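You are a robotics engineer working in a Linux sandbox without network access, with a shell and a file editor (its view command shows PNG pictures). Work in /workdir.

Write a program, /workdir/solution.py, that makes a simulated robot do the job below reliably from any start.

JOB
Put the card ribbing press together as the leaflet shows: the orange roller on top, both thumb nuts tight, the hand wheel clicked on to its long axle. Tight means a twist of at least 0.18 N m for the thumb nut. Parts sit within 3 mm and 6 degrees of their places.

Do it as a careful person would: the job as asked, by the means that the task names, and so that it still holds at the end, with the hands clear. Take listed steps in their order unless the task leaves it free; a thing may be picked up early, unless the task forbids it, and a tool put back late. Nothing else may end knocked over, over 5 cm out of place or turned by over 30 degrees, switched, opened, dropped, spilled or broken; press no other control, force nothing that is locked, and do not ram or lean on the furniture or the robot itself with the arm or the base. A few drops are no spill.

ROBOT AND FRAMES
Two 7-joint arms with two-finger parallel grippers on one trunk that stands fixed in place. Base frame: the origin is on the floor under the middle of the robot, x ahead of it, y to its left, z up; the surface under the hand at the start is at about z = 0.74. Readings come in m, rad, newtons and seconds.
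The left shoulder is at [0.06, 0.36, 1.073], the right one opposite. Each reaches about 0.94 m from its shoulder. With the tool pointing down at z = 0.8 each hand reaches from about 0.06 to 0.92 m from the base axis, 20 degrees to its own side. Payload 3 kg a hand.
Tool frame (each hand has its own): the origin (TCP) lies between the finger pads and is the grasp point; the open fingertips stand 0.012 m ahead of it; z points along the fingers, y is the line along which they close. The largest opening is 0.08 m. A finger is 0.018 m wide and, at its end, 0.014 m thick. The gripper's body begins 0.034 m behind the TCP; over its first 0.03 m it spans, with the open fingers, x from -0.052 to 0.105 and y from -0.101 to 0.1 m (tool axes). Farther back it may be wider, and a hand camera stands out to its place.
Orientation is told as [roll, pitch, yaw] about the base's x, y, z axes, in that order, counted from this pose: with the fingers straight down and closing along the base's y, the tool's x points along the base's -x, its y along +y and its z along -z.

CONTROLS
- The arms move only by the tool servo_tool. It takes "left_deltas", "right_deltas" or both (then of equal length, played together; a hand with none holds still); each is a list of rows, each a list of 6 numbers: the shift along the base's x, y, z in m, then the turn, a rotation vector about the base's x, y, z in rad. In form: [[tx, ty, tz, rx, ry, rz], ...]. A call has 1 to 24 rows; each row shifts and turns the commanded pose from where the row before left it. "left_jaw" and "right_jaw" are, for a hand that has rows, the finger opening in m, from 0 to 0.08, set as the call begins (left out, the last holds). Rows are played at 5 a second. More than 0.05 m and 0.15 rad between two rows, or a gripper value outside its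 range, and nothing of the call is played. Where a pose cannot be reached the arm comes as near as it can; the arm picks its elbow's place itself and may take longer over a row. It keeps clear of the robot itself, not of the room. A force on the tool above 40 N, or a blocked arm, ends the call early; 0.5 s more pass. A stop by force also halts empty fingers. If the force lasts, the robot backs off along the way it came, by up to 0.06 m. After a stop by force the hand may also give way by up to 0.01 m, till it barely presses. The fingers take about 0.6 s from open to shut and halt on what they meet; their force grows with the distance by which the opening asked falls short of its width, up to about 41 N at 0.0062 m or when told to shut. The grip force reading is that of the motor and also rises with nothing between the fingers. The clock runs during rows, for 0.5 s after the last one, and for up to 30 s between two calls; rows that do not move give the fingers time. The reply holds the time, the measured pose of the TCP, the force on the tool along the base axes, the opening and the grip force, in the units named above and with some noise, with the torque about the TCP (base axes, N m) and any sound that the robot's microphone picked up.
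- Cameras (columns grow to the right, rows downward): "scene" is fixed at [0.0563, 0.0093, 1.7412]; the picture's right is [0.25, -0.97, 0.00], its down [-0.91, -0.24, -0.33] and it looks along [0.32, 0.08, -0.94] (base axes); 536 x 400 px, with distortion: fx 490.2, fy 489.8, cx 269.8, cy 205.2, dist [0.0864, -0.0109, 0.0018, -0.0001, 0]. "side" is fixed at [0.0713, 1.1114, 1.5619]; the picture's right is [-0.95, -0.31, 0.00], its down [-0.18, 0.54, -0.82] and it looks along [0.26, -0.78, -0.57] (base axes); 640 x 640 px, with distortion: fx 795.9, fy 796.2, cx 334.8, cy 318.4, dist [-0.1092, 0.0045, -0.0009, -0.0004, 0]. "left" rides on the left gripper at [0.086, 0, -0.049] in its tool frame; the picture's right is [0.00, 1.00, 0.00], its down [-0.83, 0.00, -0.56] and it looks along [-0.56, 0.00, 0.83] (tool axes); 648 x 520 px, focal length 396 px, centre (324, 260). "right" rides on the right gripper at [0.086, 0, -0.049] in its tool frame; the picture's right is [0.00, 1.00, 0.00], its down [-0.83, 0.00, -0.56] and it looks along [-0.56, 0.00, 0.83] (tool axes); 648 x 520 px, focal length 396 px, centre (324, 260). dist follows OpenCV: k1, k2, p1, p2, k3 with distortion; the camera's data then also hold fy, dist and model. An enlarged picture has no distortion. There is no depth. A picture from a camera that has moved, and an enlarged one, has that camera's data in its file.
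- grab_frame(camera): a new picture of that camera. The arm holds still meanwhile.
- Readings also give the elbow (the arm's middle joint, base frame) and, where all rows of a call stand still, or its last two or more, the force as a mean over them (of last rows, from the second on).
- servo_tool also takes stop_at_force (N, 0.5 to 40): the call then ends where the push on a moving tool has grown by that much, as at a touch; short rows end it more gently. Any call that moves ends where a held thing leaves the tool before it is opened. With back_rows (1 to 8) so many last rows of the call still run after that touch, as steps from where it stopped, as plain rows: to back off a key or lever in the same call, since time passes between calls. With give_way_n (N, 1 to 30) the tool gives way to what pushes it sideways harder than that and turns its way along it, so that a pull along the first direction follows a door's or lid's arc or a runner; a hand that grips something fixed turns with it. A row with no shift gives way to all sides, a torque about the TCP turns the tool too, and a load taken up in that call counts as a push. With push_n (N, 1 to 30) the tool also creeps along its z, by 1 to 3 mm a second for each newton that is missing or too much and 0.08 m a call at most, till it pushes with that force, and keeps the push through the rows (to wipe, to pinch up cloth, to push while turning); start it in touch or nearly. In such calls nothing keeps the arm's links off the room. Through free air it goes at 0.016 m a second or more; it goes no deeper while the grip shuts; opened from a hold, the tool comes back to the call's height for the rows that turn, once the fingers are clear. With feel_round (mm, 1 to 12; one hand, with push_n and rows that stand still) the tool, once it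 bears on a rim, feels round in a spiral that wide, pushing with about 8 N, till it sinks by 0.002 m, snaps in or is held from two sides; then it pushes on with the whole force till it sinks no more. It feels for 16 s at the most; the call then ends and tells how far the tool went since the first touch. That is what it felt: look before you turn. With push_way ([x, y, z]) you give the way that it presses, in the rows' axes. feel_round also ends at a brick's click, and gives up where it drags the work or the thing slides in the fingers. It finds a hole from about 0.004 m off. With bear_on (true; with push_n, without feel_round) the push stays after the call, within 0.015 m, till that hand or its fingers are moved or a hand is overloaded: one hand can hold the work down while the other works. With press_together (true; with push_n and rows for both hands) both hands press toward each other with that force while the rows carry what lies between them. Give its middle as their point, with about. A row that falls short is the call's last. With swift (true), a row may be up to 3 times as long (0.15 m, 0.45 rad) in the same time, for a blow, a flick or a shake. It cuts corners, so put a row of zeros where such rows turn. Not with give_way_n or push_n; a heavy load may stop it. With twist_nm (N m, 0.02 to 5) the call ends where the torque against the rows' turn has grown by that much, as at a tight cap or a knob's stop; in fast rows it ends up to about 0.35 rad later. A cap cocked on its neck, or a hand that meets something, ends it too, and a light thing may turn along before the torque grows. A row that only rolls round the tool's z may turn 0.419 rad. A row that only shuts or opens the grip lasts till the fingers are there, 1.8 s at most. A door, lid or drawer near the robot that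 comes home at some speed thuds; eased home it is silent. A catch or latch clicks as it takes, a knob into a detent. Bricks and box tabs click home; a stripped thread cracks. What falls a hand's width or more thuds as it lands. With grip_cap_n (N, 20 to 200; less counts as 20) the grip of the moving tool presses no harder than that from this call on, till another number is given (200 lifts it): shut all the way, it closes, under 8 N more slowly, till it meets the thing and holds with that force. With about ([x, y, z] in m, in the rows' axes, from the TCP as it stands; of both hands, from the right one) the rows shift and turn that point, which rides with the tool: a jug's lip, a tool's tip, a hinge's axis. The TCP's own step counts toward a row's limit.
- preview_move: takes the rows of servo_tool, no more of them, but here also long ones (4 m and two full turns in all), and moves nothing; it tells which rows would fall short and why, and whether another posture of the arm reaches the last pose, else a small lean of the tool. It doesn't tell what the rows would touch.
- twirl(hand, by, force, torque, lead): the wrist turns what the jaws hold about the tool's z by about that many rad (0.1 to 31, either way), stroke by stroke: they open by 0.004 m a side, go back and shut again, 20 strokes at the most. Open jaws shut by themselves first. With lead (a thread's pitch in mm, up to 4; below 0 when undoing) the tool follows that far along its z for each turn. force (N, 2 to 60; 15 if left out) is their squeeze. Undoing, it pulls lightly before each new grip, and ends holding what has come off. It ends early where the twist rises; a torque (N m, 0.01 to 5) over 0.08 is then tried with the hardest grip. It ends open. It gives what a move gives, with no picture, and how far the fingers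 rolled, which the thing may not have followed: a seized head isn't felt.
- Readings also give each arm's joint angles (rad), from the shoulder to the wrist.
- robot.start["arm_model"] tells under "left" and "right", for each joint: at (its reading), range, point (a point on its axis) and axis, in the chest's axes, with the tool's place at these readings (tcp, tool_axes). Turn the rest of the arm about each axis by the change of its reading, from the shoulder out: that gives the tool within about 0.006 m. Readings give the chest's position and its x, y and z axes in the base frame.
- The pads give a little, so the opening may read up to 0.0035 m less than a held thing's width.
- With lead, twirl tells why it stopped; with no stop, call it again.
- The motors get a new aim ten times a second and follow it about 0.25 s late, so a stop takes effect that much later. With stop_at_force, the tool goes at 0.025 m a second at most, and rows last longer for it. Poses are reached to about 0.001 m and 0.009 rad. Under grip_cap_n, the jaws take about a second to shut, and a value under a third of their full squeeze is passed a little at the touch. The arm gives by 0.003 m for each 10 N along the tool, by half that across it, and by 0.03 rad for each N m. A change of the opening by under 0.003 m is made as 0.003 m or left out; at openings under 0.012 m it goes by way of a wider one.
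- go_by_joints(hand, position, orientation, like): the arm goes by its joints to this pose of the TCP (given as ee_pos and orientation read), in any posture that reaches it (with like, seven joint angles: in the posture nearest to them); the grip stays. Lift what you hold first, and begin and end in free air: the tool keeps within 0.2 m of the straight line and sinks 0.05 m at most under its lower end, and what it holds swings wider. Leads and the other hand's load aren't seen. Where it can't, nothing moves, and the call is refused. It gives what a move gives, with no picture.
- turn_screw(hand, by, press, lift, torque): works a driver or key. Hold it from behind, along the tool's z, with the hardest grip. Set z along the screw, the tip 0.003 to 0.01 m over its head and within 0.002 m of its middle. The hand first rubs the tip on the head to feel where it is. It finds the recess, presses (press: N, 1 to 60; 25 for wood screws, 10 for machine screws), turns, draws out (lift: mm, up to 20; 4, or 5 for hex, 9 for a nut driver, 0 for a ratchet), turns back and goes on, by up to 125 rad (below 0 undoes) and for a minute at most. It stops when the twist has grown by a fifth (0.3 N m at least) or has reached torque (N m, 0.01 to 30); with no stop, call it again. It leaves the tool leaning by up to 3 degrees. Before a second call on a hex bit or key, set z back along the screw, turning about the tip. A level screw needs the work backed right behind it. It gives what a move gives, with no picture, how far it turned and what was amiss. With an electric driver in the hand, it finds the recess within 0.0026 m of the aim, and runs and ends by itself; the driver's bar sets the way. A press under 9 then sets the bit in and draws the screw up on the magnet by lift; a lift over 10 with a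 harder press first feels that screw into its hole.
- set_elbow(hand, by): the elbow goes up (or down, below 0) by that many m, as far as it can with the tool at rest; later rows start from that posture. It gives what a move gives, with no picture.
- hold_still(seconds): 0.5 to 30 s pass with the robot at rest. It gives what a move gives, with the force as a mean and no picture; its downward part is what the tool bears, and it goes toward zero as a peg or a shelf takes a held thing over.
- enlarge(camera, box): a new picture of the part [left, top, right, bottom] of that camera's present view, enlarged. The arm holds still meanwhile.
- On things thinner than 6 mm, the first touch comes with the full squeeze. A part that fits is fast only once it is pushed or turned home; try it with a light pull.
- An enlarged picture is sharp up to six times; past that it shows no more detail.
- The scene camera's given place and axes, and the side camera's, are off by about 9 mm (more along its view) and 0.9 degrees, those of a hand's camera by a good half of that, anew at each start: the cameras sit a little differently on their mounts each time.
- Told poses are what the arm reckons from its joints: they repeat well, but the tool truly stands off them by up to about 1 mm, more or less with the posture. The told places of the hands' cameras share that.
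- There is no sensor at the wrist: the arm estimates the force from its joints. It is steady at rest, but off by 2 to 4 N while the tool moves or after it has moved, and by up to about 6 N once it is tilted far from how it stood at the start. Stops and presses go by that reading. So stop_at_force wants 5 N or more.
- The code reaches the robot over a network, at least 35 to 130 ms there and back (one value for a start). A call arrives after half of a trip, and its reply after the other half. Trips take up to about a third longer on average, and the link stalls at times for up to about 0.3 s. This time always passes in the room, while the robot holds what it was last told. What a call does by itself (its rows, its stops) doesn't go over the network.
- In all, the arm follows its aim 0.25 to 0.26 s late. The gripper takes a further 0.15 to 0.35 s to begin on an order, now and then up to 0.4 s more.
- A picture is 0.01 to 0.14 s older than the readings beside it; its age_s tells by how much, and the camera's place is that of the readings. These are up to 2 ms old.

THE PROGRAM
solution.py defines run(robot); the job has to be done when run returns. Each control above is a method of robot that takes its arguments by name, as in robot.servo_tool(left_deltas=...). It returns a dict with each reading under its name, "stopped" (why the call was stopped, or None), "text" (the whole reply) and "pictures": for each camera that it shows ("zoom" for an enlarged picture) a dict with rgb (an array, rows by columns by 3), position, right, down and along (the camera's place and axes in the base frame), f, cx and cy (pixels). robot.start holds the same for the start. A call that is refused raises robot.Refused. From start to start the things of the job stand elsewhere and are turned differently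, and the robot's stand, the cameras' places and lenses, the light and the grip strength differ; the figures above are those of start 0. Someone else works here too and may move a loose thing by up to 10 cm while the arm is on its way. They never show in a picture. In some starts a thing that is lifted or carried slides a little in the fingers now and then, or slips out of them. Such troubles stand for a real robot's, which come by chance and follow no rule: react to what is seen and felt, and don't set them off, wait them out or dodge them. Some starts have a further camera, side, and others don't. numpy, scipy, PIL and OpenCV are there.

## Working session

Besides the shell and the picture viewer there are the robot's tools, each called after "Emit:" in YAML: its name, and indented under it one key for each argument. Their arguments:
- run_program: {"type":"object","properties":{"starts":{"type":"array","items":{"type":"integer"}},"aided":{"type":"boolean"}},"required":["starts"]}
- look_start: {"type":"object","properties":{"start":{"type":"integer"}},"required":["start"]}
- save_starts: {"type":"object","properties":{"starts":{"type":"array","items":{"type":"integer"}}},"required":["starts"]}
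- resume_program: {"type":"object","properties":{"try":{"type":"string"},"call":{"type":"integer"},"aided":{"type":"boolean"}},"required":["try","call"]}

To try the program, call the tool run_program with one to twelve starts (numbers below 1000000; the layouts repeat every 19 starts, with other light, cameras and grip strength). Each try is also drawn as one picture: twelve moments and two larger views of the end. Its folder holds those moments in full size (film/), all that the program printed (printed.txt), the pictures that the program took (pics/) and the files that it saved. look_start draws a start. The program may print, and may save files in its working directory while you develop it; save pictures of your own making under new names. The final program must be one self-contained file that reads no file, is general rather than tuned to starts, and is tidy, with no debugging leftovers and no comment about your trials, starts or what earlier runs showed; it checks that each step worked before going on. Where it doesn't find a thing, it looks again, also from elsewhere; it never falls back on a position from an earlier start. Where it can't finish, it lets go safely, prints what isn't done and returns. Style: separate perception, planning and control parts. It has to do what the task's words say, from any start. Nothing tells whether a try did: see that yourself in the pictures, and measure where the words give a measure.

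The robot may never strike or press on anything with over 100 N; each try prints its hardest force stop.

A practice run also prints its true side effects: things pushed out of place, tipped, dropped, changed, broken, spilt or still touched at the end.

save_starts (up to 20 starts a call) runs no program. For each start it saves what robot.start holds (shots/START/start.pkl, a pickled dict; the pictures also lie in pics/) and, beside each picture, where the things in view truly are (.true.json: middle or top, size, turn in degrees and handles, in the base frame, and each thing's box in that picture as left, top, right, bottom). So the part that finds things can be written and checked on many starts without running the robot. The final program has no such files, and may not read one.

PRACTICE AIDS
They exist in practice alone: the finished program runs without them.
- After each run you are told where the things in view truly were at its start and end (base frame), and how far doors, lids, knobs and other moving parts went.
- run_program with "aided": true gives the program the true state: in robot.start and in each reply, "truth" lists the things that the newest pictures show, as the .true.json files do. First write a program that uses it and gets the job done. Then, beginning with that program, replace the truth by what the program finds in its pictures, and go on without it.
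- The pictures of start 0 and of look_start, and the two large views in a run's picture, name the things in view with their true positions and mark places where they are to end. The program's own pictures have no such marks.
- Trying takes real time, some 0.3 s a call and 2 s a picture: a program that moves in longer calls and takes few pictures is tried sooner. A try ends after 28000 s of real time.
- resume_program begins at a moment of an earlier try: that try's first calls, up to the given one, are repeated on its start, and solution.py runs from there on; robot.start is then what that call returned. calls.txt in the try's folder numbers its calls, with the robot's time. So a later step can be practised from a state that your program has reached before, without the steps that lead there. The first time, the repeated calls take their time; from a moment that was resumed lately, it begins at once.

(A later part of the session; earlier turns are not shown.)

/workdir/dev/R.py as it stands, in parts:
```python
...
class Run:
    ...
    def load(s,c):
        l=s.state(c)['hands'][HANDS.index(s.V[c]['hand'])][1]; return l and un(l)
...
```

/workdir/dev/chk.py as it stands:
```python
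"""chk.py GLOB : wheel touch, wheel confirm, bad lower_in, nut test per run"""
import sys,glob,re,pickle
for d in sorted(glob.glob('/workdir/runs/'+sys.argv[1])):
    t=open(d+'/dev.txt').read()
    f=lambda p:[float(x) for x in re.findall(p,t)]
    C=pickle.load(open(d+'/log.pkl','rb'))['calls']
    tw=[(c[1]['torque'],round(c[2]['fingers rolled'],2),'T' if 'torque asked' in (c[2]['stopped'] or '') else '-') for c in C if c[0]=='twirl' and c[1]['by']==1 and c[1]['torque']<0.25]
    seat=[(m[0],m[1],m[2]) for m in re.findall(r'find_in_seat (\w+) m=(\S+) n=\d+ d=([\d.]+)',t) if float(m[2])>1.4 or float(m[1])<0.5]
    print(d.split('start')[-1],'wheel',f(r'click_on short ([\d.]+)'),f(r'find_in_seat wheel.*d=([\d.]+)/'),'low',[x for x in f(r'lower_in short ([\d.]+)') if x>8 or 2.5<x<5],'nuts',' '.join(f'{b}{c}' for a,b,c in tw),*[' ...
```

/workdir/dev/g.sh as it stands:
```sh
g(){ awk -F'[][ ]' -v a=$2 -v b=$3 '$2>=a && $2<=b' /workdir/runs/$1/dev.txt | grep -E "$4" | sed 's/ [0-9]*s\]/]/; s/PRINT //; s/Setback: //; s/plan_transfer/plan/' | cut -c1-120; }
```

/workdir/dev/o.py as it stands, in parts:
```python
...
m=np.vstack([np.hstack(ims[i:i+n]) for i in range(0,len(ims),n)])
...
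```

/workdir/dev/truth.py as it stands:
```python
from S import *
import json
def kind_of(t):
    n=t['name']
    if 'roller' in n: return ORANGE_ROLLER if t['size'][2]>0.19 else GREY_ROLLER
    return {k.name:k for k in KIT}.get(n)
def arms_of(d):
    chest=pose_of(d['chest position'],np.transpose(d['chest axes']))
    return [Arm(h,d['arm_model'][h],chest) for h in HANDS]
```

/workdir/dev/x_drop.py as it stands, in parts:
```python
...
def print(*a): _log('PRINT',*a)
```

```bash
cd /workdir; python dev/chk.py '031*'; cd dev; . g.sh; grep -n -B8 -A8 -i "40 N\|above\|overload" ../runs/031_start112/dev.txt | cut -c1-220 | head -40; for s in 111 113 120; do echo "== $s"; grep -B12 "come off its" ../runs/031_start$s/dev.txt | cut -c1-150; done
```

```text
108 wheel [3.2] [1.3] low [] nuts 0.99- 0.04T 0.54T 0.04T
109 wheel [3.5] [0.8] low [] nuts 0.04T 0.04T
110 wheel [4.6] [0.7] low [8.2] nuts 0.52T 0.04T 0.04T
111 wheel [3.0] [0.8] low [17.0, 15.6, 16.7, 17.0] nuts 0.04T 0.52T 0.04T
112 wheel [3.0] [1.0] low [] nuts 0.02T 0.99- 0.04T
113 wheel [3.5] [1.0] low [] nuts 0.04T 0.04T nut 0.95 1.6
119 wheel [3.7] [0.6] low [] nuts 0.04T 0.04T
120 wheel [4.1] [0.5] low [] nuts 0.99- 0.28T 0.04T 0.04T
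122 wheel [3.2] [0.6] low [37.2] nuts 0.99- 0.04T 0.99- 0.04T
123 wheel [3.6] [0.7] low [] nuts 0.0T 0.99- 0.02T
98 wheel [2.9] [0.6] low [15.2] nuts 0.02T 0.04T
99 wheel [2.9] [0.6] low [] nuts 0.04T 0.99- 0.04T
== 111
[270 493s] set_jaw left 25.1 28.9N 
[272 494s] find_in_hand nut m=0.98 n=83 d=0.2/0.1  
[274 499s] find_in_hand nut m=0.96 n=82 d=0.1/0.1  
[274 499s] find_frame frame m=0.72 n=261 d=1.1/0.3  
[276 501s] find_in_hand nut m=0.98 n=82 d=0.0/0.0  
[276 501s] find_frame frame m=0.70 n=523 d=0.1/0.1  
[277 503s]   stopped: stopped in row 4 (left hand): the force on the tool changed by as much as was asked; the commanded pose now lies on the row's li
[277 503s] feel lower_in short 6.3 F [ 0.6 -0.2  2.3] 
[281 571s]   extra {'fingers rolled': 18.151, 'strokes': 7}
[282 571s] find_on_stud nut m=0.93 n=110 d=2.4/0.3  gap 1.9 
[284 634s]   extra {'fingers rolled': 15.708, 'strokes': 6}
[285 634s] find_on_stud nut m=0.30 n=109 d=0.5/0.0  gap -0.4 
[285 634s] PRINT Setback: the thumb nut has come off its stud
--
[371 810s] fit nut m=0.95 n=220 d=1.8/1.3  
[372 812s] feel reach_for short 0.2 F [-0.9 -0.8  1.1] 
[373 813s] set_jaw left 25.1 28.9N 
[375 815s] find_in_hand nut m=0.98 n=82 d=0.1/0.2  
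[378 824s] find_in_hand nut m=0.93 n=84 d=0.6/0.5  
[378 824s] find_frame frame m=0.76 n=149 d=1.2/0.2  
[381 827s] find_in_hand nut m=0.95 n=83 d=0.1/0.4  
[381 827s] find_frame frame m=0.71 n=230 d=0.3/0.1  
[382 829s]   stopped: stopped in row 5 (left hand): the force on the tool changed by as much as was asked; the commanded pose now lies on the row's li
[382 829s] feel lower_in short 6.9 F [ 0.9 -1.1  1.6] 
[386 898s]   extra {'fingers rolled': 17.802, 'strokes': 7}
[387 898s] find_on_stud nut m=0.38 n=110 d=3.4/0.1  gap 3.4 
[387 898s] PRINT Setback: the thumb nut has come off its stud
== 113
[298 723s] fit nut m=0.74 n=220 d=0.6/0.2  
[299 726s] feel reach_for short 0.6 F [-0.3  1.   2.8] 
[300 727s] set_jaw left 24.7 31.9N 
[302 728s] find_in_hand nut m=0.98 n=84 d=0.6/0.1  
[305 738s] find_in_hand nut m=0.97 n=85 d=0.3/0.1  
[305 738s] find_frame frame m=0.86 n=256 d=0.9/0.1  
[307 740s] find_in_hand nut m=0.97 n=87 d=0.2/0.1  
[307 740s] find_frame frame m=0.76 n=524 d=0.2/0.1  
[308 742s]   stopped: stopped in row 4 (left hand): the force on the tool changed by as much as was asked; the commanded pose now lies on the row's li
[308 742s] feel lower_in short 6.3 F [-1.   1.3  2.1] 
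[312 812s]   extra {'fingers rolled': 18.151, 'strokes': 7}
[313 812s] find_on_stud nut m=0.32 n=113 d=2.6/0.0  gap 2.6 
[313 812s] PRINT Setback: the thumb nut has come off its stud
== 120
[341 804s] feel reach_for short 0.8 F [-0.2 -0.6  2. ] 
[342 805s] set_jaw left 25.1 35.1N 
[344 807s] find_in_hand nut m=0.98 n=84 d=0.4/0.2  
[346 812s] find_in_hand nut m=0.94 n=84 d=0.0/0.1  
[346 812s] find_frame frame m=0.82 n=218 d=0.5/0.2  
[348 813s] find_in_hand nut m=0.96 n=83 d=0.1/0.2  
[348 813s] find_frame frame m=0.77 n=424 d=0.3/0.0  
[349 815s]   stopped: stopped in row 5 (left hand): the force on the tool changed by as much as was asked; the commanded pose now lies on the row's li
[349 815s] feel lower_in short 6.2 F [ 0.8 -1.2  1.6] 
[353 824s]   extra {'fingers rolled': 0.0, 'strokes': 0}
[353 824s]   stopped: the jaws are shut, and hold nothing
[354 824s] find_on_stud nut m=0.18 n=34 d=2.0/0.0  gap 2.0 
[354 824s] PRINT Setback: the thumb nut has come off its stud
```

```bash
cd /workdir/dev; . g.sh; grep -n "stopped:" ../runs/031_start112/dev.txt | grep -v "as much as was asked\|left the tool\|torque asked" | cut -c1-250; python - <<'E'
from R import *
r=Run('031_start112')
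for i,c in enumerate(r.L['calls']):
    k=[k for k in c[2] if k.startswith('stops so')]
    if k:
        print(i+1,c[0],k,c[2][k[0]]); break
E
cat o.py; python o.py 031_start111 282 285 387; cp ../view/m.png ../view/m1.png;  python o.py 031_start113 313; cp ../view/m.png ../view/m2.png; python o.py 031_start120 348 354; cp ../view/m.png ../view/m3.png; python - <<'E'
import cv2,numpy as np
I=[cv2.imread(f'/workdir/runs/031_start{s}/o{c:03d}.jpg') for s,c in ((111,282),(111,285),(111,387),(113,313),(120,348),(120,354))]
I=[cv2.resize(i[0:260,162:486],None,fx=1.3,fy=1.3) for i in I]
cv2.imwrite('/workdir/view/m.png',np.vstack([np.hstack(I[:3]),np.hstack(I[3:])]))
E
```

```text
317:[435 1124s]   stopped: the force on the tool passed its limit at 56 N (the readings are from after the stop); the commanded pose is now the measured one
435 twirl ['stops so far'] 1, the hardest at 56 N
"""o.py RUN call... (pN raw picture, wN/bN/tN/rN colour mask)"""
import sys; sys.path.insert(0,'/workdir/dev')
import cv2,numpy as np,glob,pickle,os
def name(a): return os.path.basename(glob.glob(f'/workdir/runs/{a}')[0])
r=name(sys.argv[1]); ims=[]
def raw(r,c):
    L=pickle.load(open(f'/workdir/runs/{r}/log.pkl','rb'))
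    fs=sorted(glob.glob(f'/workdir/runs/{r}/pics/*.png'),key=lambda f:int(os.path.basename(f).split('_')[0]))
    cs=[i+1 for i,k in enumerate(L['calls']) if k[3]]; return cv2.imread(dict(zip(cs[::-1],fs[::-1]))[c])
for a in sys.argv[2:]:
    if '_start' in a: r=name(a); continue
    if a[0]=='p': ims.append(raw(r,int(a[1:]))[::-1,::-1].copy())
    elif a[0] in 'wbtr':
        from R import *
        v=Run(r).view(int(a[1:])); m=colour_masks(v)[dict(w='white',b='brass',t='teal',r='orange')[a[0]]]
        im=v.rgb[:,:,::-1].copy(); im[m]=im[m]//2+np.uint8([127,0,127]); ims.append(im[::-1,::-1].copy())
    else: ims.append(cv2.imread(f'/workdir/runs/{r}/o{int(a):03d}.jpg'))
    ims[-1]=cv2.resize(ims[-1],(648,520)); cv2.putText(ims[-1],a,(5,20),0,0.7,(0,255,255),2)
n=2 if len(ims) in(2,4) else min(3,len(ims))
while len(ims)%n: ims.append(ims[0]*0)
m=np.vstack([np.hstack(ims[i:i+n]) for i in range(0,len(ims),n)])
if n==3: m=cv2.resize(m,None,fx=0.8,fy=0.8,interpolation=cv2.INTER_AREA)
cv2.imwrite('/workdir/view/m.png',m)
```

View /workdir/view/m.png

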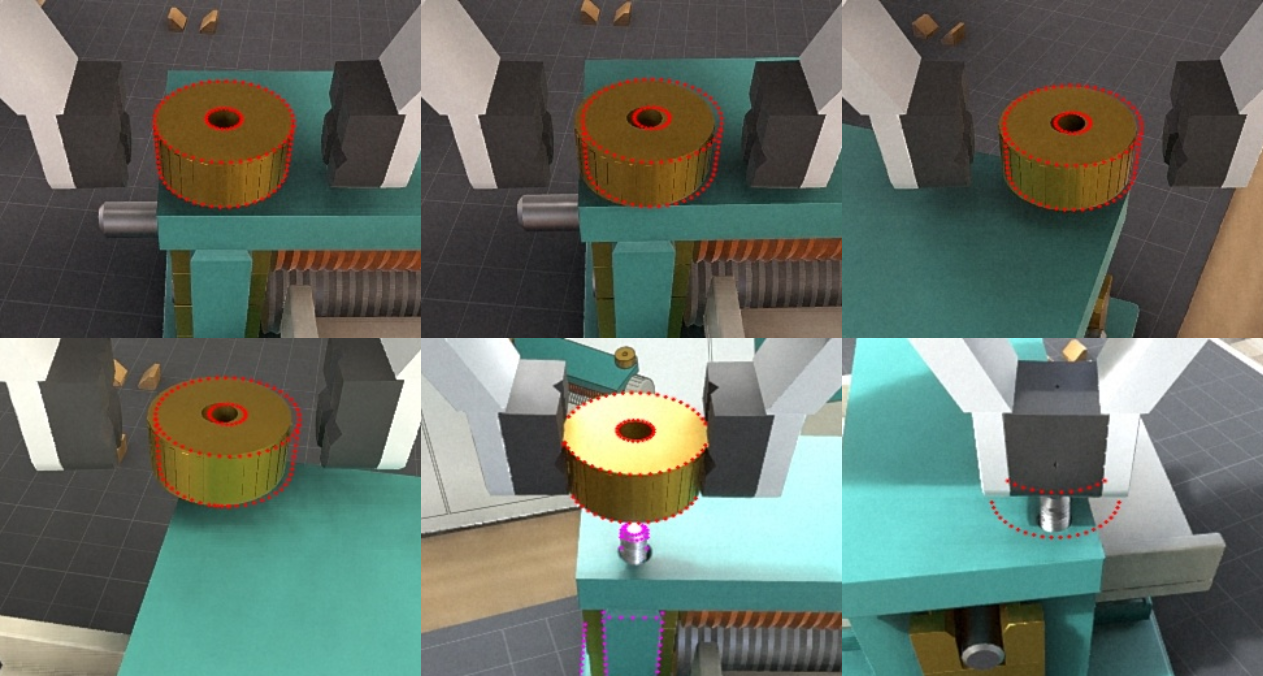

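```bash
cd /workdir/dev; . g.sh; cat > cl.py <<'E'
"""cl.py RUN hand from to : compact call listing"""
from R import *
r=Run(sys.argv[1]); h=sys.argv[2]
for c in range(int(sys.argv[3]),int(sys.argv[4])+1):
    n,a,q,_=r.L['calls'][c-1]
    if h+'_ee_pos' not in q: print(c,n); continue
    d=np.array(a.get(h+'_deltas',[[0]*6])).sum(axis=0)
    print(c,n[:5],{k:round(v,3) for k,v in a.items() if 'deltas' not in k and not isinstance(v,(str,list))},'d',np.round(d[:3]*1000,1),round(d[5],2),'at',np.round(np.array(q[h+'_ee_pos'])*1000,1),q[h+'_orientation'],'F',q[h+'_wrist_force'],'o',q[h+'_opening'],'j7',q[h+'_joint angles'][6],q.get('fingers rolled',''),q.get('heard',''),(q['stopped'] or '')[-30:])
E
python cl.py 031_start120 left 347 353; g 031_start120 354 375 "identify thumb|heard"; python cl.py 031_start112 right 427 445; g 031_start112 425 446 "find_on|plan"
```

```text
347 servo {} d [ -0.7  -0.6 -44.3] 0.01 at [650.1 128.8 879.6] [-0.009, 0.002, -0.356] F [1.2, -2.4, 1.8] o 0.0251 j7 0.222   
348 grab_frame
349 servo {'stop_at_force': 8} d [ -0.4  -0.  -15. ] 0.01 at [649.7 128.3 870.8] [-0.009, 0.002, -0.347] F [0.8, -1.2, 1.6] o 0.0246 j7 0.234   , as far along as the tool got
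350 servo {} d [-0.3 -0.2  0. ] -1.72 at [649.5 128.2 871.2] [-0.003, 0.005, -2.067] F [-1.0, -2.2, 0.6] o 0.0246 j7 -1.316   
351 servo {'left_jaw': 0.036} d [0. 0. 0.] 0.0 at [649.5 128.2 871.2] [-0.003, 0.005, -2.067] F [-1.1, -2.1, 1.2] o 0.0356 j7 -1.316   
352 servo {} d [ 0.   0.6 -0.3] 0.0 at [649.4 129.  870.7] [-0.004, -0.002, -2.073] F [0.3, -2.2, 0.8] o 0.0356 j7 -1.33   
353 twirl {'by': 31, 'lead': 1.0, 'torque': 0.19} d [0 0 0] 0 at [649.7 129.2 871. ] [-0.002, -0.002, -2.073] F [0.0, -2.4, 0.9] o 0.0 j7 -1.33 0.0  aws are shut, and hold nothing
[369] identify thumb nut m=0.04 at [636. 109. 854.] tilt 69  
[371] identify thumb nut m=0.92 at [676. 162. 758.] tilt 34  
427 servo {'left_jaw': 0.036} d [0 0 0] 0 at [ 270.3 -719.9 1080.3] [0.0, -0.002, -1.0] F [0.2, -0.6, 2.4] o 0.0799 j7 -0.028   
428 servo {} d [0 0 0] 0 at [ 270.3 -719.9 1080.3] [0.0, -0.002, -1.0] F [0.5, -0.6, 2.6] o 0.0799 j7 -0.028   
429 twirl {'by': 31, 'lead': 1.0, 'torque': 0.19} d [0 0 0] 0 at [ 270.3 -719.9 1080.3] [0.0, -0.002, -1.0] F [0.7, -0.3, 1.1] o 0.0799 j7 -0.028 17.802  
430 grab_frame
431 servo {} d [0 0 0] 0 at [ 270.3 -719.9 1080.3] [0.0, -0.002, -1.0] F [0.7, -0.4, 1.2] o 0.0799 j7 -0.028   
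432 twirl {'by': 31, 'lead': 1.0, 'torque': 0.19} d [0 0 0] 0 at [ 270.3 -719.9 1080.3] [0.0, -0.002, -1.0] F [-0.2, 0.0, 1.1] o 0.0799 j7 -0.028 15.533  
433 grab_frame
434 servo {} d [0 0 0] 0 at [ 270.3 -719.9 1080.3] [0.0, -0.002, -1.0] F [-0.5, 0.2, 1.0] o 0.0799 j7 -0.028   
435 twirl {'by': 31, 'lead': 1.0, 'torque': 0.19} d [0 0 0] 0 at [ 270.3 -720.3 1080.1] [0.0, -0.002, -1.0] F [-0.8, -0.4, 1.9] o 0.0799 j7 -0.028 4.189  d pose is now the measured one
436 grab_frame
437 servo {} d [0 0 0] 0 at [ 270.2 -720.1 1080.2] [0.0, -0.002, -1.0] F [-0.7, -0.3, 2.0] o 0.0799 j7 -0.028   
438 twirl {'by': 31, 'lead': 1.0, 'torque': 0.19} d [0 0 0] 0 at [ 270.2 -720.2 1080.2] [0.0, -0.002, -1.0] F [0.1, -0.5, 1.1] o 0.0799 j7 -0.028 0.0  t rose to the torque asked for
439 grab_frame
440 twirl {'by': 1, 'lead': 1.0, 'torque': 0.3} d [0 0 0] 0 at [ 270.2 -720.2 1080.2] [0.0, -0.002, -1.0] F [-1.1, -0.6, 0.9] o 0.0799 j7 -0.028 0.995  
441 twirl {'by': 1, 'lead': 1.0, 'torque': 0.19} d [0 0 0] 0 at [ 270.  -720.3 1080.2] [0.0, -0.002, -1.0] F [-0.5, 0.5, 2.3] o 0.0799 j7 -0.028 0.995  
442 servo {} d [0 0 0] 0 at [ 270.  -720.3 1080.2] [0.0, -0.002, -1.0] F [-0.2, 0.4, 2.3] o 0.0799 j7 -0.028   
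443 twirl {'by': 31, 'lead': 1.0, 'torque': 0.19} d [0 0 0] 0 at [ 270.2 -720.2 1080.2] [0.0, -0.002, -1.0] F [-0.8, -0.4, 2.0] o 0.0799 j7 -0.028 1.309  t rose to the torque asked for
444 grab_frame
445 twirl {'by': 1, 'lead': 1.0, 'torque': 0.3} d [0 0 0] 0 at [ 270.1 -720.2 1080.2] [0.0, -0.002, -1.0] F [0.5, 0.1, 0.8] o 0.0799 j7 -0.028 0.995  
[430] find_on_stud nut m=0.94 n=109 d=2.6/0.1  gap 2.6 
[433] find_on_stud nut m=0.93 n=110 d=0.2/0.2  gap 0.2 
[436] find_on_stud nut m=0.93 n=104 d=0.7/0.0  gap -0.7 
[439] find_on_stud nut m=0.94 n=109 d=0.4/0.2  gap -0.3 
[444] find_on_stud nut m=0.99 n=109 d=0.3/0.0  gap -0.2 
```

```bash
cd /workdir/dev; python cl.py 031_start112 left 425 446 | grep -v grab | cut -c1-190; python - <<'E'
from R import *
r=Run('031_start112')
print(r.L['calls'][434][2]['text'][-900:])
print(r.L['calls'][431][2]['text'][-500:])
print(r.L['calls'][433][2]['left_joint angles'],r.L['calls'][434][2]['left_joint angles'])
E
python o.py 031_start112 433 436 031_start120 348 p354
```

```text
425 servo {'stop_at_force': 8} d [  0.3  -0.5 -14.9] 0.0 at [591.7  -6.1 871. ] [0.005, 0.011, -0.722] F [-1.3, 2.2, -1.2] o 0.0252 j7 0.241   , as far along as the tool got
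426 servo {} d [-0.5  0.  -0. ] -1.72 at [590.6  -6.  870.8] [-0.007, 0.007, -2.437] F [-4.7, -0.1, -4.8] o 0.0252 j7 -1.34   
427 servo {'left_jaw': 0.036} d [0. 0. 0.] 0.0 at [591.7  -5.8 870.7] [-0.007, 0.007, -2.438] F [0.4, -1.2, -4.0] o 0.0363 j7 -1.342   
428 servo {} d [-0.5  0.3 -0.8] -0.0 at [591.7  -5.7 870.8] [0.0, 0.002, -2.436] F [1.6, -0.1, -2.9] o 0.0363 j7 -1.344   
429 twirl {'by': 31, 'lead': 1.0, 'torque': 0.19} d [0 0 0] 0 at [590.9  -5.2 867.7] [-0.009, 0.007, 1.742] F [0.3, 1.2, -3.7] o 0.0392 j7 -3.47 17.802  
431 servo {} d [ 0.3 -0.3 -0.6] 0.0 at [590.9  -5.6 866.8] [-0.002, -0.002, 1.742] F [-1.4, 0.2, -1.3] o 0.0392 j7 -3.473   
432 twirl {'by': 31, 'lead': 1.0, 'torque': 0.19} d [0 0 0] 0 at [591.1  -5.9 863.8] [-0.012, -0.009, 1.906] F [0.0, 0.1, -2.5] o 0.0396 j7 -3.332 15.533  
434 servo {} d [0.1 0.4 0.9] 0.0 at [591.2  -5.8 864.9] [0.0, -0.004, 1.906] F [-0.7, 0.4, -2.3] o 0.0396 j7 -3.341   
435 twirl {'by': 31, 'lead': 1.0, 'torque': 0.19} d [0 0 0] 0 at [585.3  -8.7 860.1] [0.015, -0.005, 1.374] F [-2.0, 1.4, -1.6] o 0.04 j7 -3.663 4.189  d pose is now the measured one
437 servo {} d [5.9 3.2 3.7] -0.0 at [590.9  -5.5 863.4] [0.0, -0.009, 1.375] F [-2.6, -0.8, -2.9] o 0.04 j7 -3.643   
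438 twirl {'by': 31, 'lead': 1.0, 'torque': 0.19} d [0 0 0] 0 at [591.1  -5.  863.1] [0.002, 0.002, -1.78] F [0.9, -0.7, -3.3] o 0.0389 j7 -0.639 0.0  t rose to the torque asked for
440 twirl {'by': 1, 'lead': 1.0, 'torque': 0.3} d [0 0 0] 0 at [590.1  -5.6 863.4] [0.002, 0.002, -2.1] F [1.4, -0.4, -2.4] o 0.0396 j7 -1.035 0.995  
441 twirl {'by': 1, 'lead': 1.0, 'torque': 0.19} d [0 0 0] 0 at [591.   -6.  863.3] [-0.002, 0.002, -3.1] F [0.3, 0.3, -4.2] o 0.0396 j7 -2.046 0.995  
442 servo {} d [0.2 0.5 0.8] 0.0 at [591.   -6.  863.3] [-0.002, 0.002, -3.1] F [0.3, 0.4, -4.3] o 0.0396 j7 -2.046   
443 twirl {'by': 31, 'lead': 1.0, 'torque': 0.19} d [0 0 0] 0 at [591.   -5.3 863.9] [0.002, 0.003, -1.253] F [-0.4, 0.5, -2.8] o 0.04 j7 -0.394 1.309  t rose to the torque asked for
445 twirl {'by': 1, 'lead': 1.0, 'torque': 0.3} d [0 0 0] 0 at [591.2  -5.3 864. ] [-0.005, 0.003, -2.251] F [-2.2, -0.4, -3.1] o 0.0389 j7 -1.342 0.995  
446 twirl {'by': 1, 'lead': 1.0, 'torque': 0.19} d [0 0 0] 0 at [590.5  -6.2 864. ] [0.0, 0.002, -2.332] F [-0.8, 1.5, -1.6] o 0.0389 j7 -1.414 0.035  t rose to the torque asked for
601]
left_orientation: [0.015, -0.005, 1.374]
left_wrist_force: [-2.0, 1.4, -1.6]
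left_ft_torque: [-0.17, -0.26, 0.32]
left_opening: 0.04
left_grasp_force: 0.0
left_joint angles: [-0.387, 1.183, 1.276, 1.756, -1.21, 1.243, -3.663]
left_elbow: [0.3691, 0.4009, 1.1701]
right_ee_pos: [0.2703, -0.7203, 1.0801]
right_orientation: [0.0, -0.002, -1.0]
right_wrist_force: [-0.8, -0.4, 1.9]
right_ft_torque: [0.39, -0.06, 0.05]
right_opening: 0.0799
right_grasp_force: 0.2
right_joint angles: [-1.002, -0.405, -0.037, 2.468, -0.017, 1.077, -0.028]
right_elbow: [0.0311, -0.32, 1.3959]
chest position: [-0.0001, -0.0001, 1.0731]
chest axes: [[1.0, 0.0, 0.0], [0.0, 1.0, 0.0002], [0.0, -0.0002, 1.0]]
stops so far: 1, the hardest at 56 N
stopped: the force on the tool passed its limit at 56 N (the readings are from after the stop); the commanded pose is now the measured one
fingers rolled: 4.189
strokes: 4
, 0.332, 1.2611]
right_ee_pos: [0.2703, -0.7199, 1.0803]
right_orientation: [0.0, -0.002, -1.0]
right_wrist_force: [-0.2, 0.0, 1.1]
right_mean force: [-0.2, -0.02, 0.99]
right_ft_torque: [0.17, -0.19, -0.04]
right_opening: 0.0799
right_grasp_force: 0.0
right_joint angles: [-1.004, -0.407, -0.037, 2.468, -0.016, 1.077, -0.028]
right_elbow: [0.0311, -0.32, 1.3959]
chest position: [0.0, 0.0001, 1.0731]
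chest axes: [[1.0, 0.0, 0.0], [0.0, 1.0, 0.0], [0.0, 0.0, 1.0]]
fingers rolled: 15.533
strokes: 6
[-0.134, 0.773, 0.84, 1.801, -0.724, 0.908, -3.341] [-0.387, 1.183, 1.276, 1.756, -1.21, 1.243, -3.663]
```

View /workdir/view/m.png

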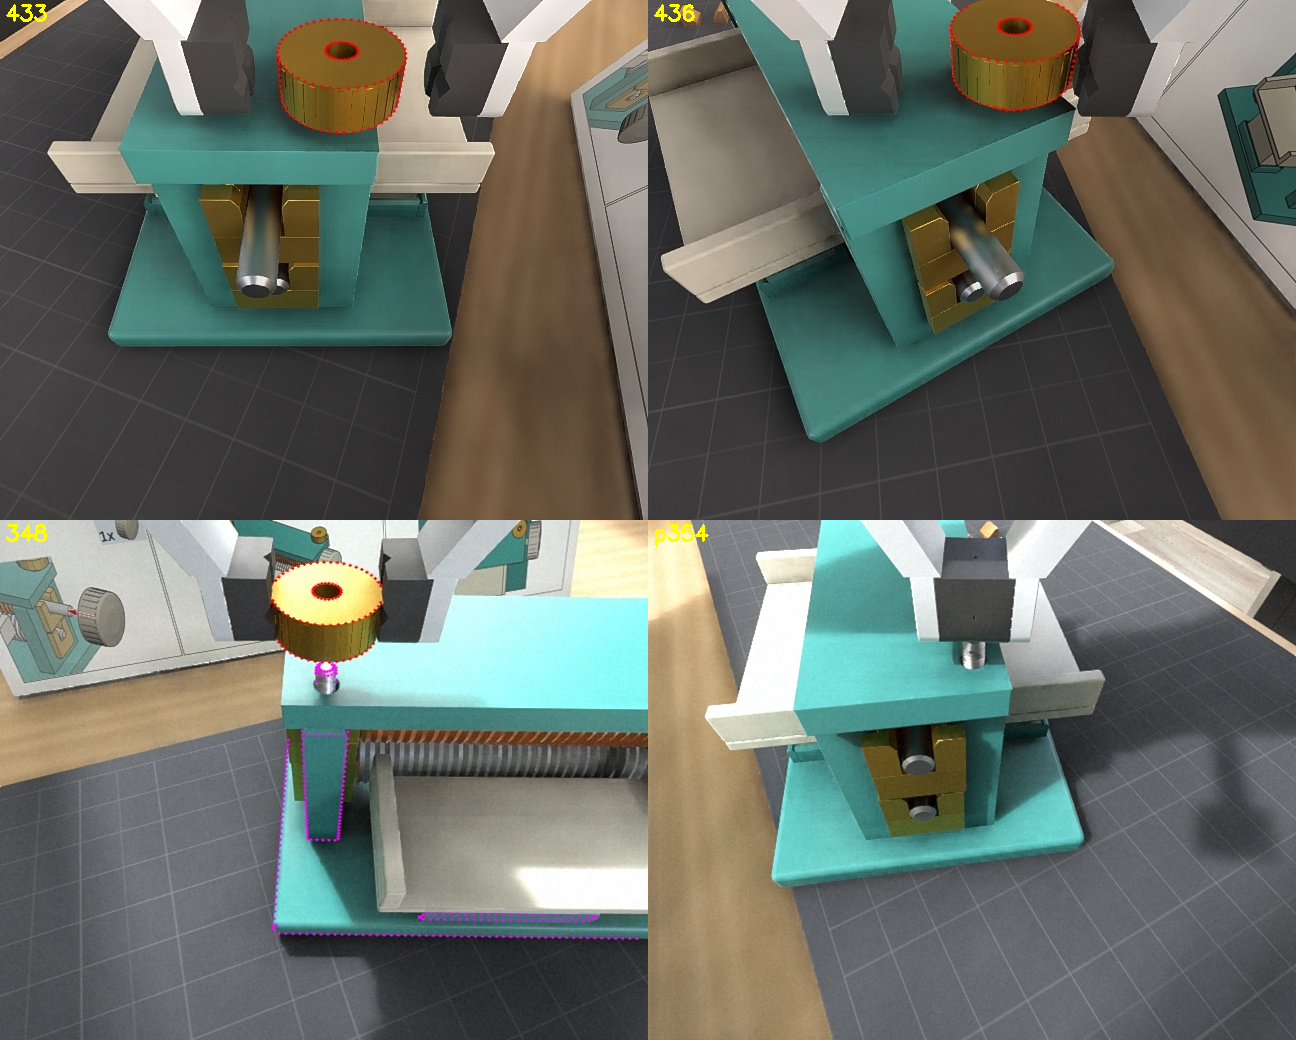

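```bash
cd /workdir/dev; cat > t_drift.py <<'E'
import sys,glob,pickle,numpy as np
np.set_printoptions(suppress=True,precision=2,linewidth=200)
rows=[]
for g in sys.argv[1:]:
  for d in sorted(glob.glob('/workdir/runs/'+g)):
    C=pickle.load(open(d+'/log.pkl','rb'))['calls']
    seq=[];last=None;lasti=-99
    for i,c in enumerate(C):
        if c[0]=='twirl':
            h=c[1]['hand']
            if i-lasti>4: seq.append([d.split('start')[-1],h[0],last[h+'_joint angles'],np.array(last[h+'_ee_pos']),[]])
            seq[-1][4].append(c[2][h+'_joint angles'][2]); lasti=i
        if 'left_ee_pos' in c[2]: last=c[2]
    rows+=seq
rows.sort(key=lambda r:-np.abs(r[4]).max())
for r in rows[:14]: print(r[0],r[1],np.array(r[2]),r[3],np.array(r[4][:6]))
print(len(rows),np.percentile([np.abs(r[4]).max() for r in rows],[25,50,75,90]))
E
python t_drift.py '028*' '029*' '030*' '031*'; python - <<'E'
from R import *
r=Run('031_start112'); print(r.L['model']['left']['range'])
for c in (424,425,426,428,429,431,432,434,435,437,438,440,441,443,445,446,447):
    q=r.L['calls'][c-1][2]
    if 'left_ee_pos' in q: print(c,r.L['calls'][c-1][0],q['left_joint angles'],q['left_elbow'],q['time'])
E
```

```text
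88 l [-1.89 -0.89  2.5   1.44  0.57  1.01 -2.39] [ 0.57 -0.14  0.87] [2.34 2.31 2.02 2.12 2.12]
112 l [-0.23  0.84  0.96  1.79 -0.84  0.98 -1.34] [ 0.59 -0.01  0.87] [0.9  0.83 1.28 1.03 0.89 0.86]
86 l [-0.94  0.53  1.23  2.42 -0.82  0.71 -0.88] [0.51 0.19 0.87] [1.25 1.07 0.72 0.84 0.86]
67 l [-0.92  0.51  1.22  2.42 -0.81  0.7  -0.83] [0.51 0.19 0.87] [1.25 1.04 0.71 0.83 0.84]
97 l [-0.86  0.52  1.17  2.38 -0.78  0.7  -1.12] [0.52 0.19 0.87] [1.2  0.99 0.72 0.77 0.81 0.61]
71 l [-0.29  0.56  1.04  2.24 -0.74  0.75 -0.98] [ 0.45 -0.    0.87] [1.14 1.04 0.76 0.94 0.94]
93 l [-0.56  0.42  1.01  2.36 -0.61  0.65 -1.18] [0.5  0.12 0.87] [1.13 1.02 0.73 0.9  0.91 0.91]
74 l [-0.54  0.41  0.99  2.35 -0.6   0.64 -1.39] [0.51 0.12 0.87] [1.13 0.99 0.7  0.88 0.9 ]
109 l [-0.26  0.52  0.99  2.25 -0.68  0.72 -1.06] [ 0.45 -0.01  0.87] [1.13 1.06 0.75 0.92 0.94]
112 l [-0.57  0.43  1.02  2.35 -0.62  0.66 -1.26] [0.5  0.12 0.87] [1.1  0.99 0.7  0.87 0.88]
119 l [-0.34  0.49  0.97  2.26 -0.65  0.7  -1.13] [0.48 0.04 0.87] [1.1  1.04 0.72 0.9  0.91]
67 l [-0.41  0.63  1.04  2.17 -0.79  0.8  -1.05] [0.51 0.04 0.87] [1.09 1.02 0.76 0.93 0.93]
86 l [-0.47  0.7   1.12  2.16 -0.88  0.85 -1.08] [0.5  0.04 0.87] [1.09 1.   0.75 0.92 0.93]
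90 l [-0.05  0.4   0.78  2.27 -0.48  0.64 -1.31] [ 0.45 -0.    0.87] [1.05 1.03 0.73 0.91 0.92]
88 [0.51 0.84 0.96 1.11]
[[-2.86234, 2.86234], [-1.72788, 1.72788], [-2.86234, 2.86234], [0.10472, 3.03687], [-2.86234, 2.86234], [-0.57596, 3.12414], [-3.64774, 2.07694]]
425 servo_tool [-0.035, 0.696, 0.717, 1.805, -0.59, 0.878, 0.241] [0.312, 0.314, 1.2752] 954.0
426 servo_tool [-0.22, 0.845, 0.962, 1.787, -0.84, 0.984, -1.34] [0.336, 0.3522, 1.2478] 957.6
428 servo_tool [-0.225, 0.845, 0.963, 1.789, -0.838, 0.976, -1.344] [0.336, 0.3541, 1.2471] 959.9
429 twirl [-0.19, 0.805, 0.904, 1.808, -0.791, 0.923, -3.47] [0.33, 0.3458, 1.2559] 1023.5
431 servo_tool [-0.183, 0.81, 0.902, 1.798, -0.785, 0.939, -3.473] [0.331, 0.3439, 1.2539] 1025.0
432 twirl [-0.127, 0.771, 0.833, 1.801, -0.733, 0.908, -3.332] [0.3261, 0.332, 1.2611] 1086.4
434 servo_tool [-0.134, 0.773, 0.84, 1.801, -0.724, 0.908, -3.341] [0.326, 0.3338, 1.261] 1087.8
435 twirl [-0.387, 1.183, 1.276, 1.756, -1.21, 1.243, -3.663] [0.3691, 0.4009, 1.1701] 1123.6
437 servo_tool [-0.422, 1.29, 1.365, 1.747, -1.326, 1.333, -3.643] [0.3739, 0.4129, 1.1439] 1125.0
438 twirl [-0.276, 0.922, 1.035, 1.784, -0.939, 1.018, -0.639] [0.3462, 0.3668, 1.23] 1144.9
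440 twirl [-0.171, 0.803, 0.885, 1.803, -0.775, 0.922, -1.035] [0.3311, 0.3421, 1.255] 1160.7
441 twirl [-0.154, 0.791, 0.862, 1.801, -0.752, 0.915, -2.046] [0.3288, 0.338, 1.2569] 1168.1
443 twirl [0.147, 0.623, 0.501, 1.829, -0.408, 0.794, -0.394] [0.2948, 0.285, 1.2871] 1193.8
445 twirl [0.059, 0.658, 0.6, 1.82, -0.496, 0.824, -1.342] [0.304, 0.2988, 1.2809] 1201.4
446 twirl [0.049, 0.66, 0.613, 1.824, -0.508, 0.819, -1.414] [0.305, 0.3, 1.2811] 1213.0
447 servo_tool [0.009, 0.562, 0.668, 1.815, -0.433, 0.916, -1.459] [0.282, 0.3071, 1.3062] 1215.1
```

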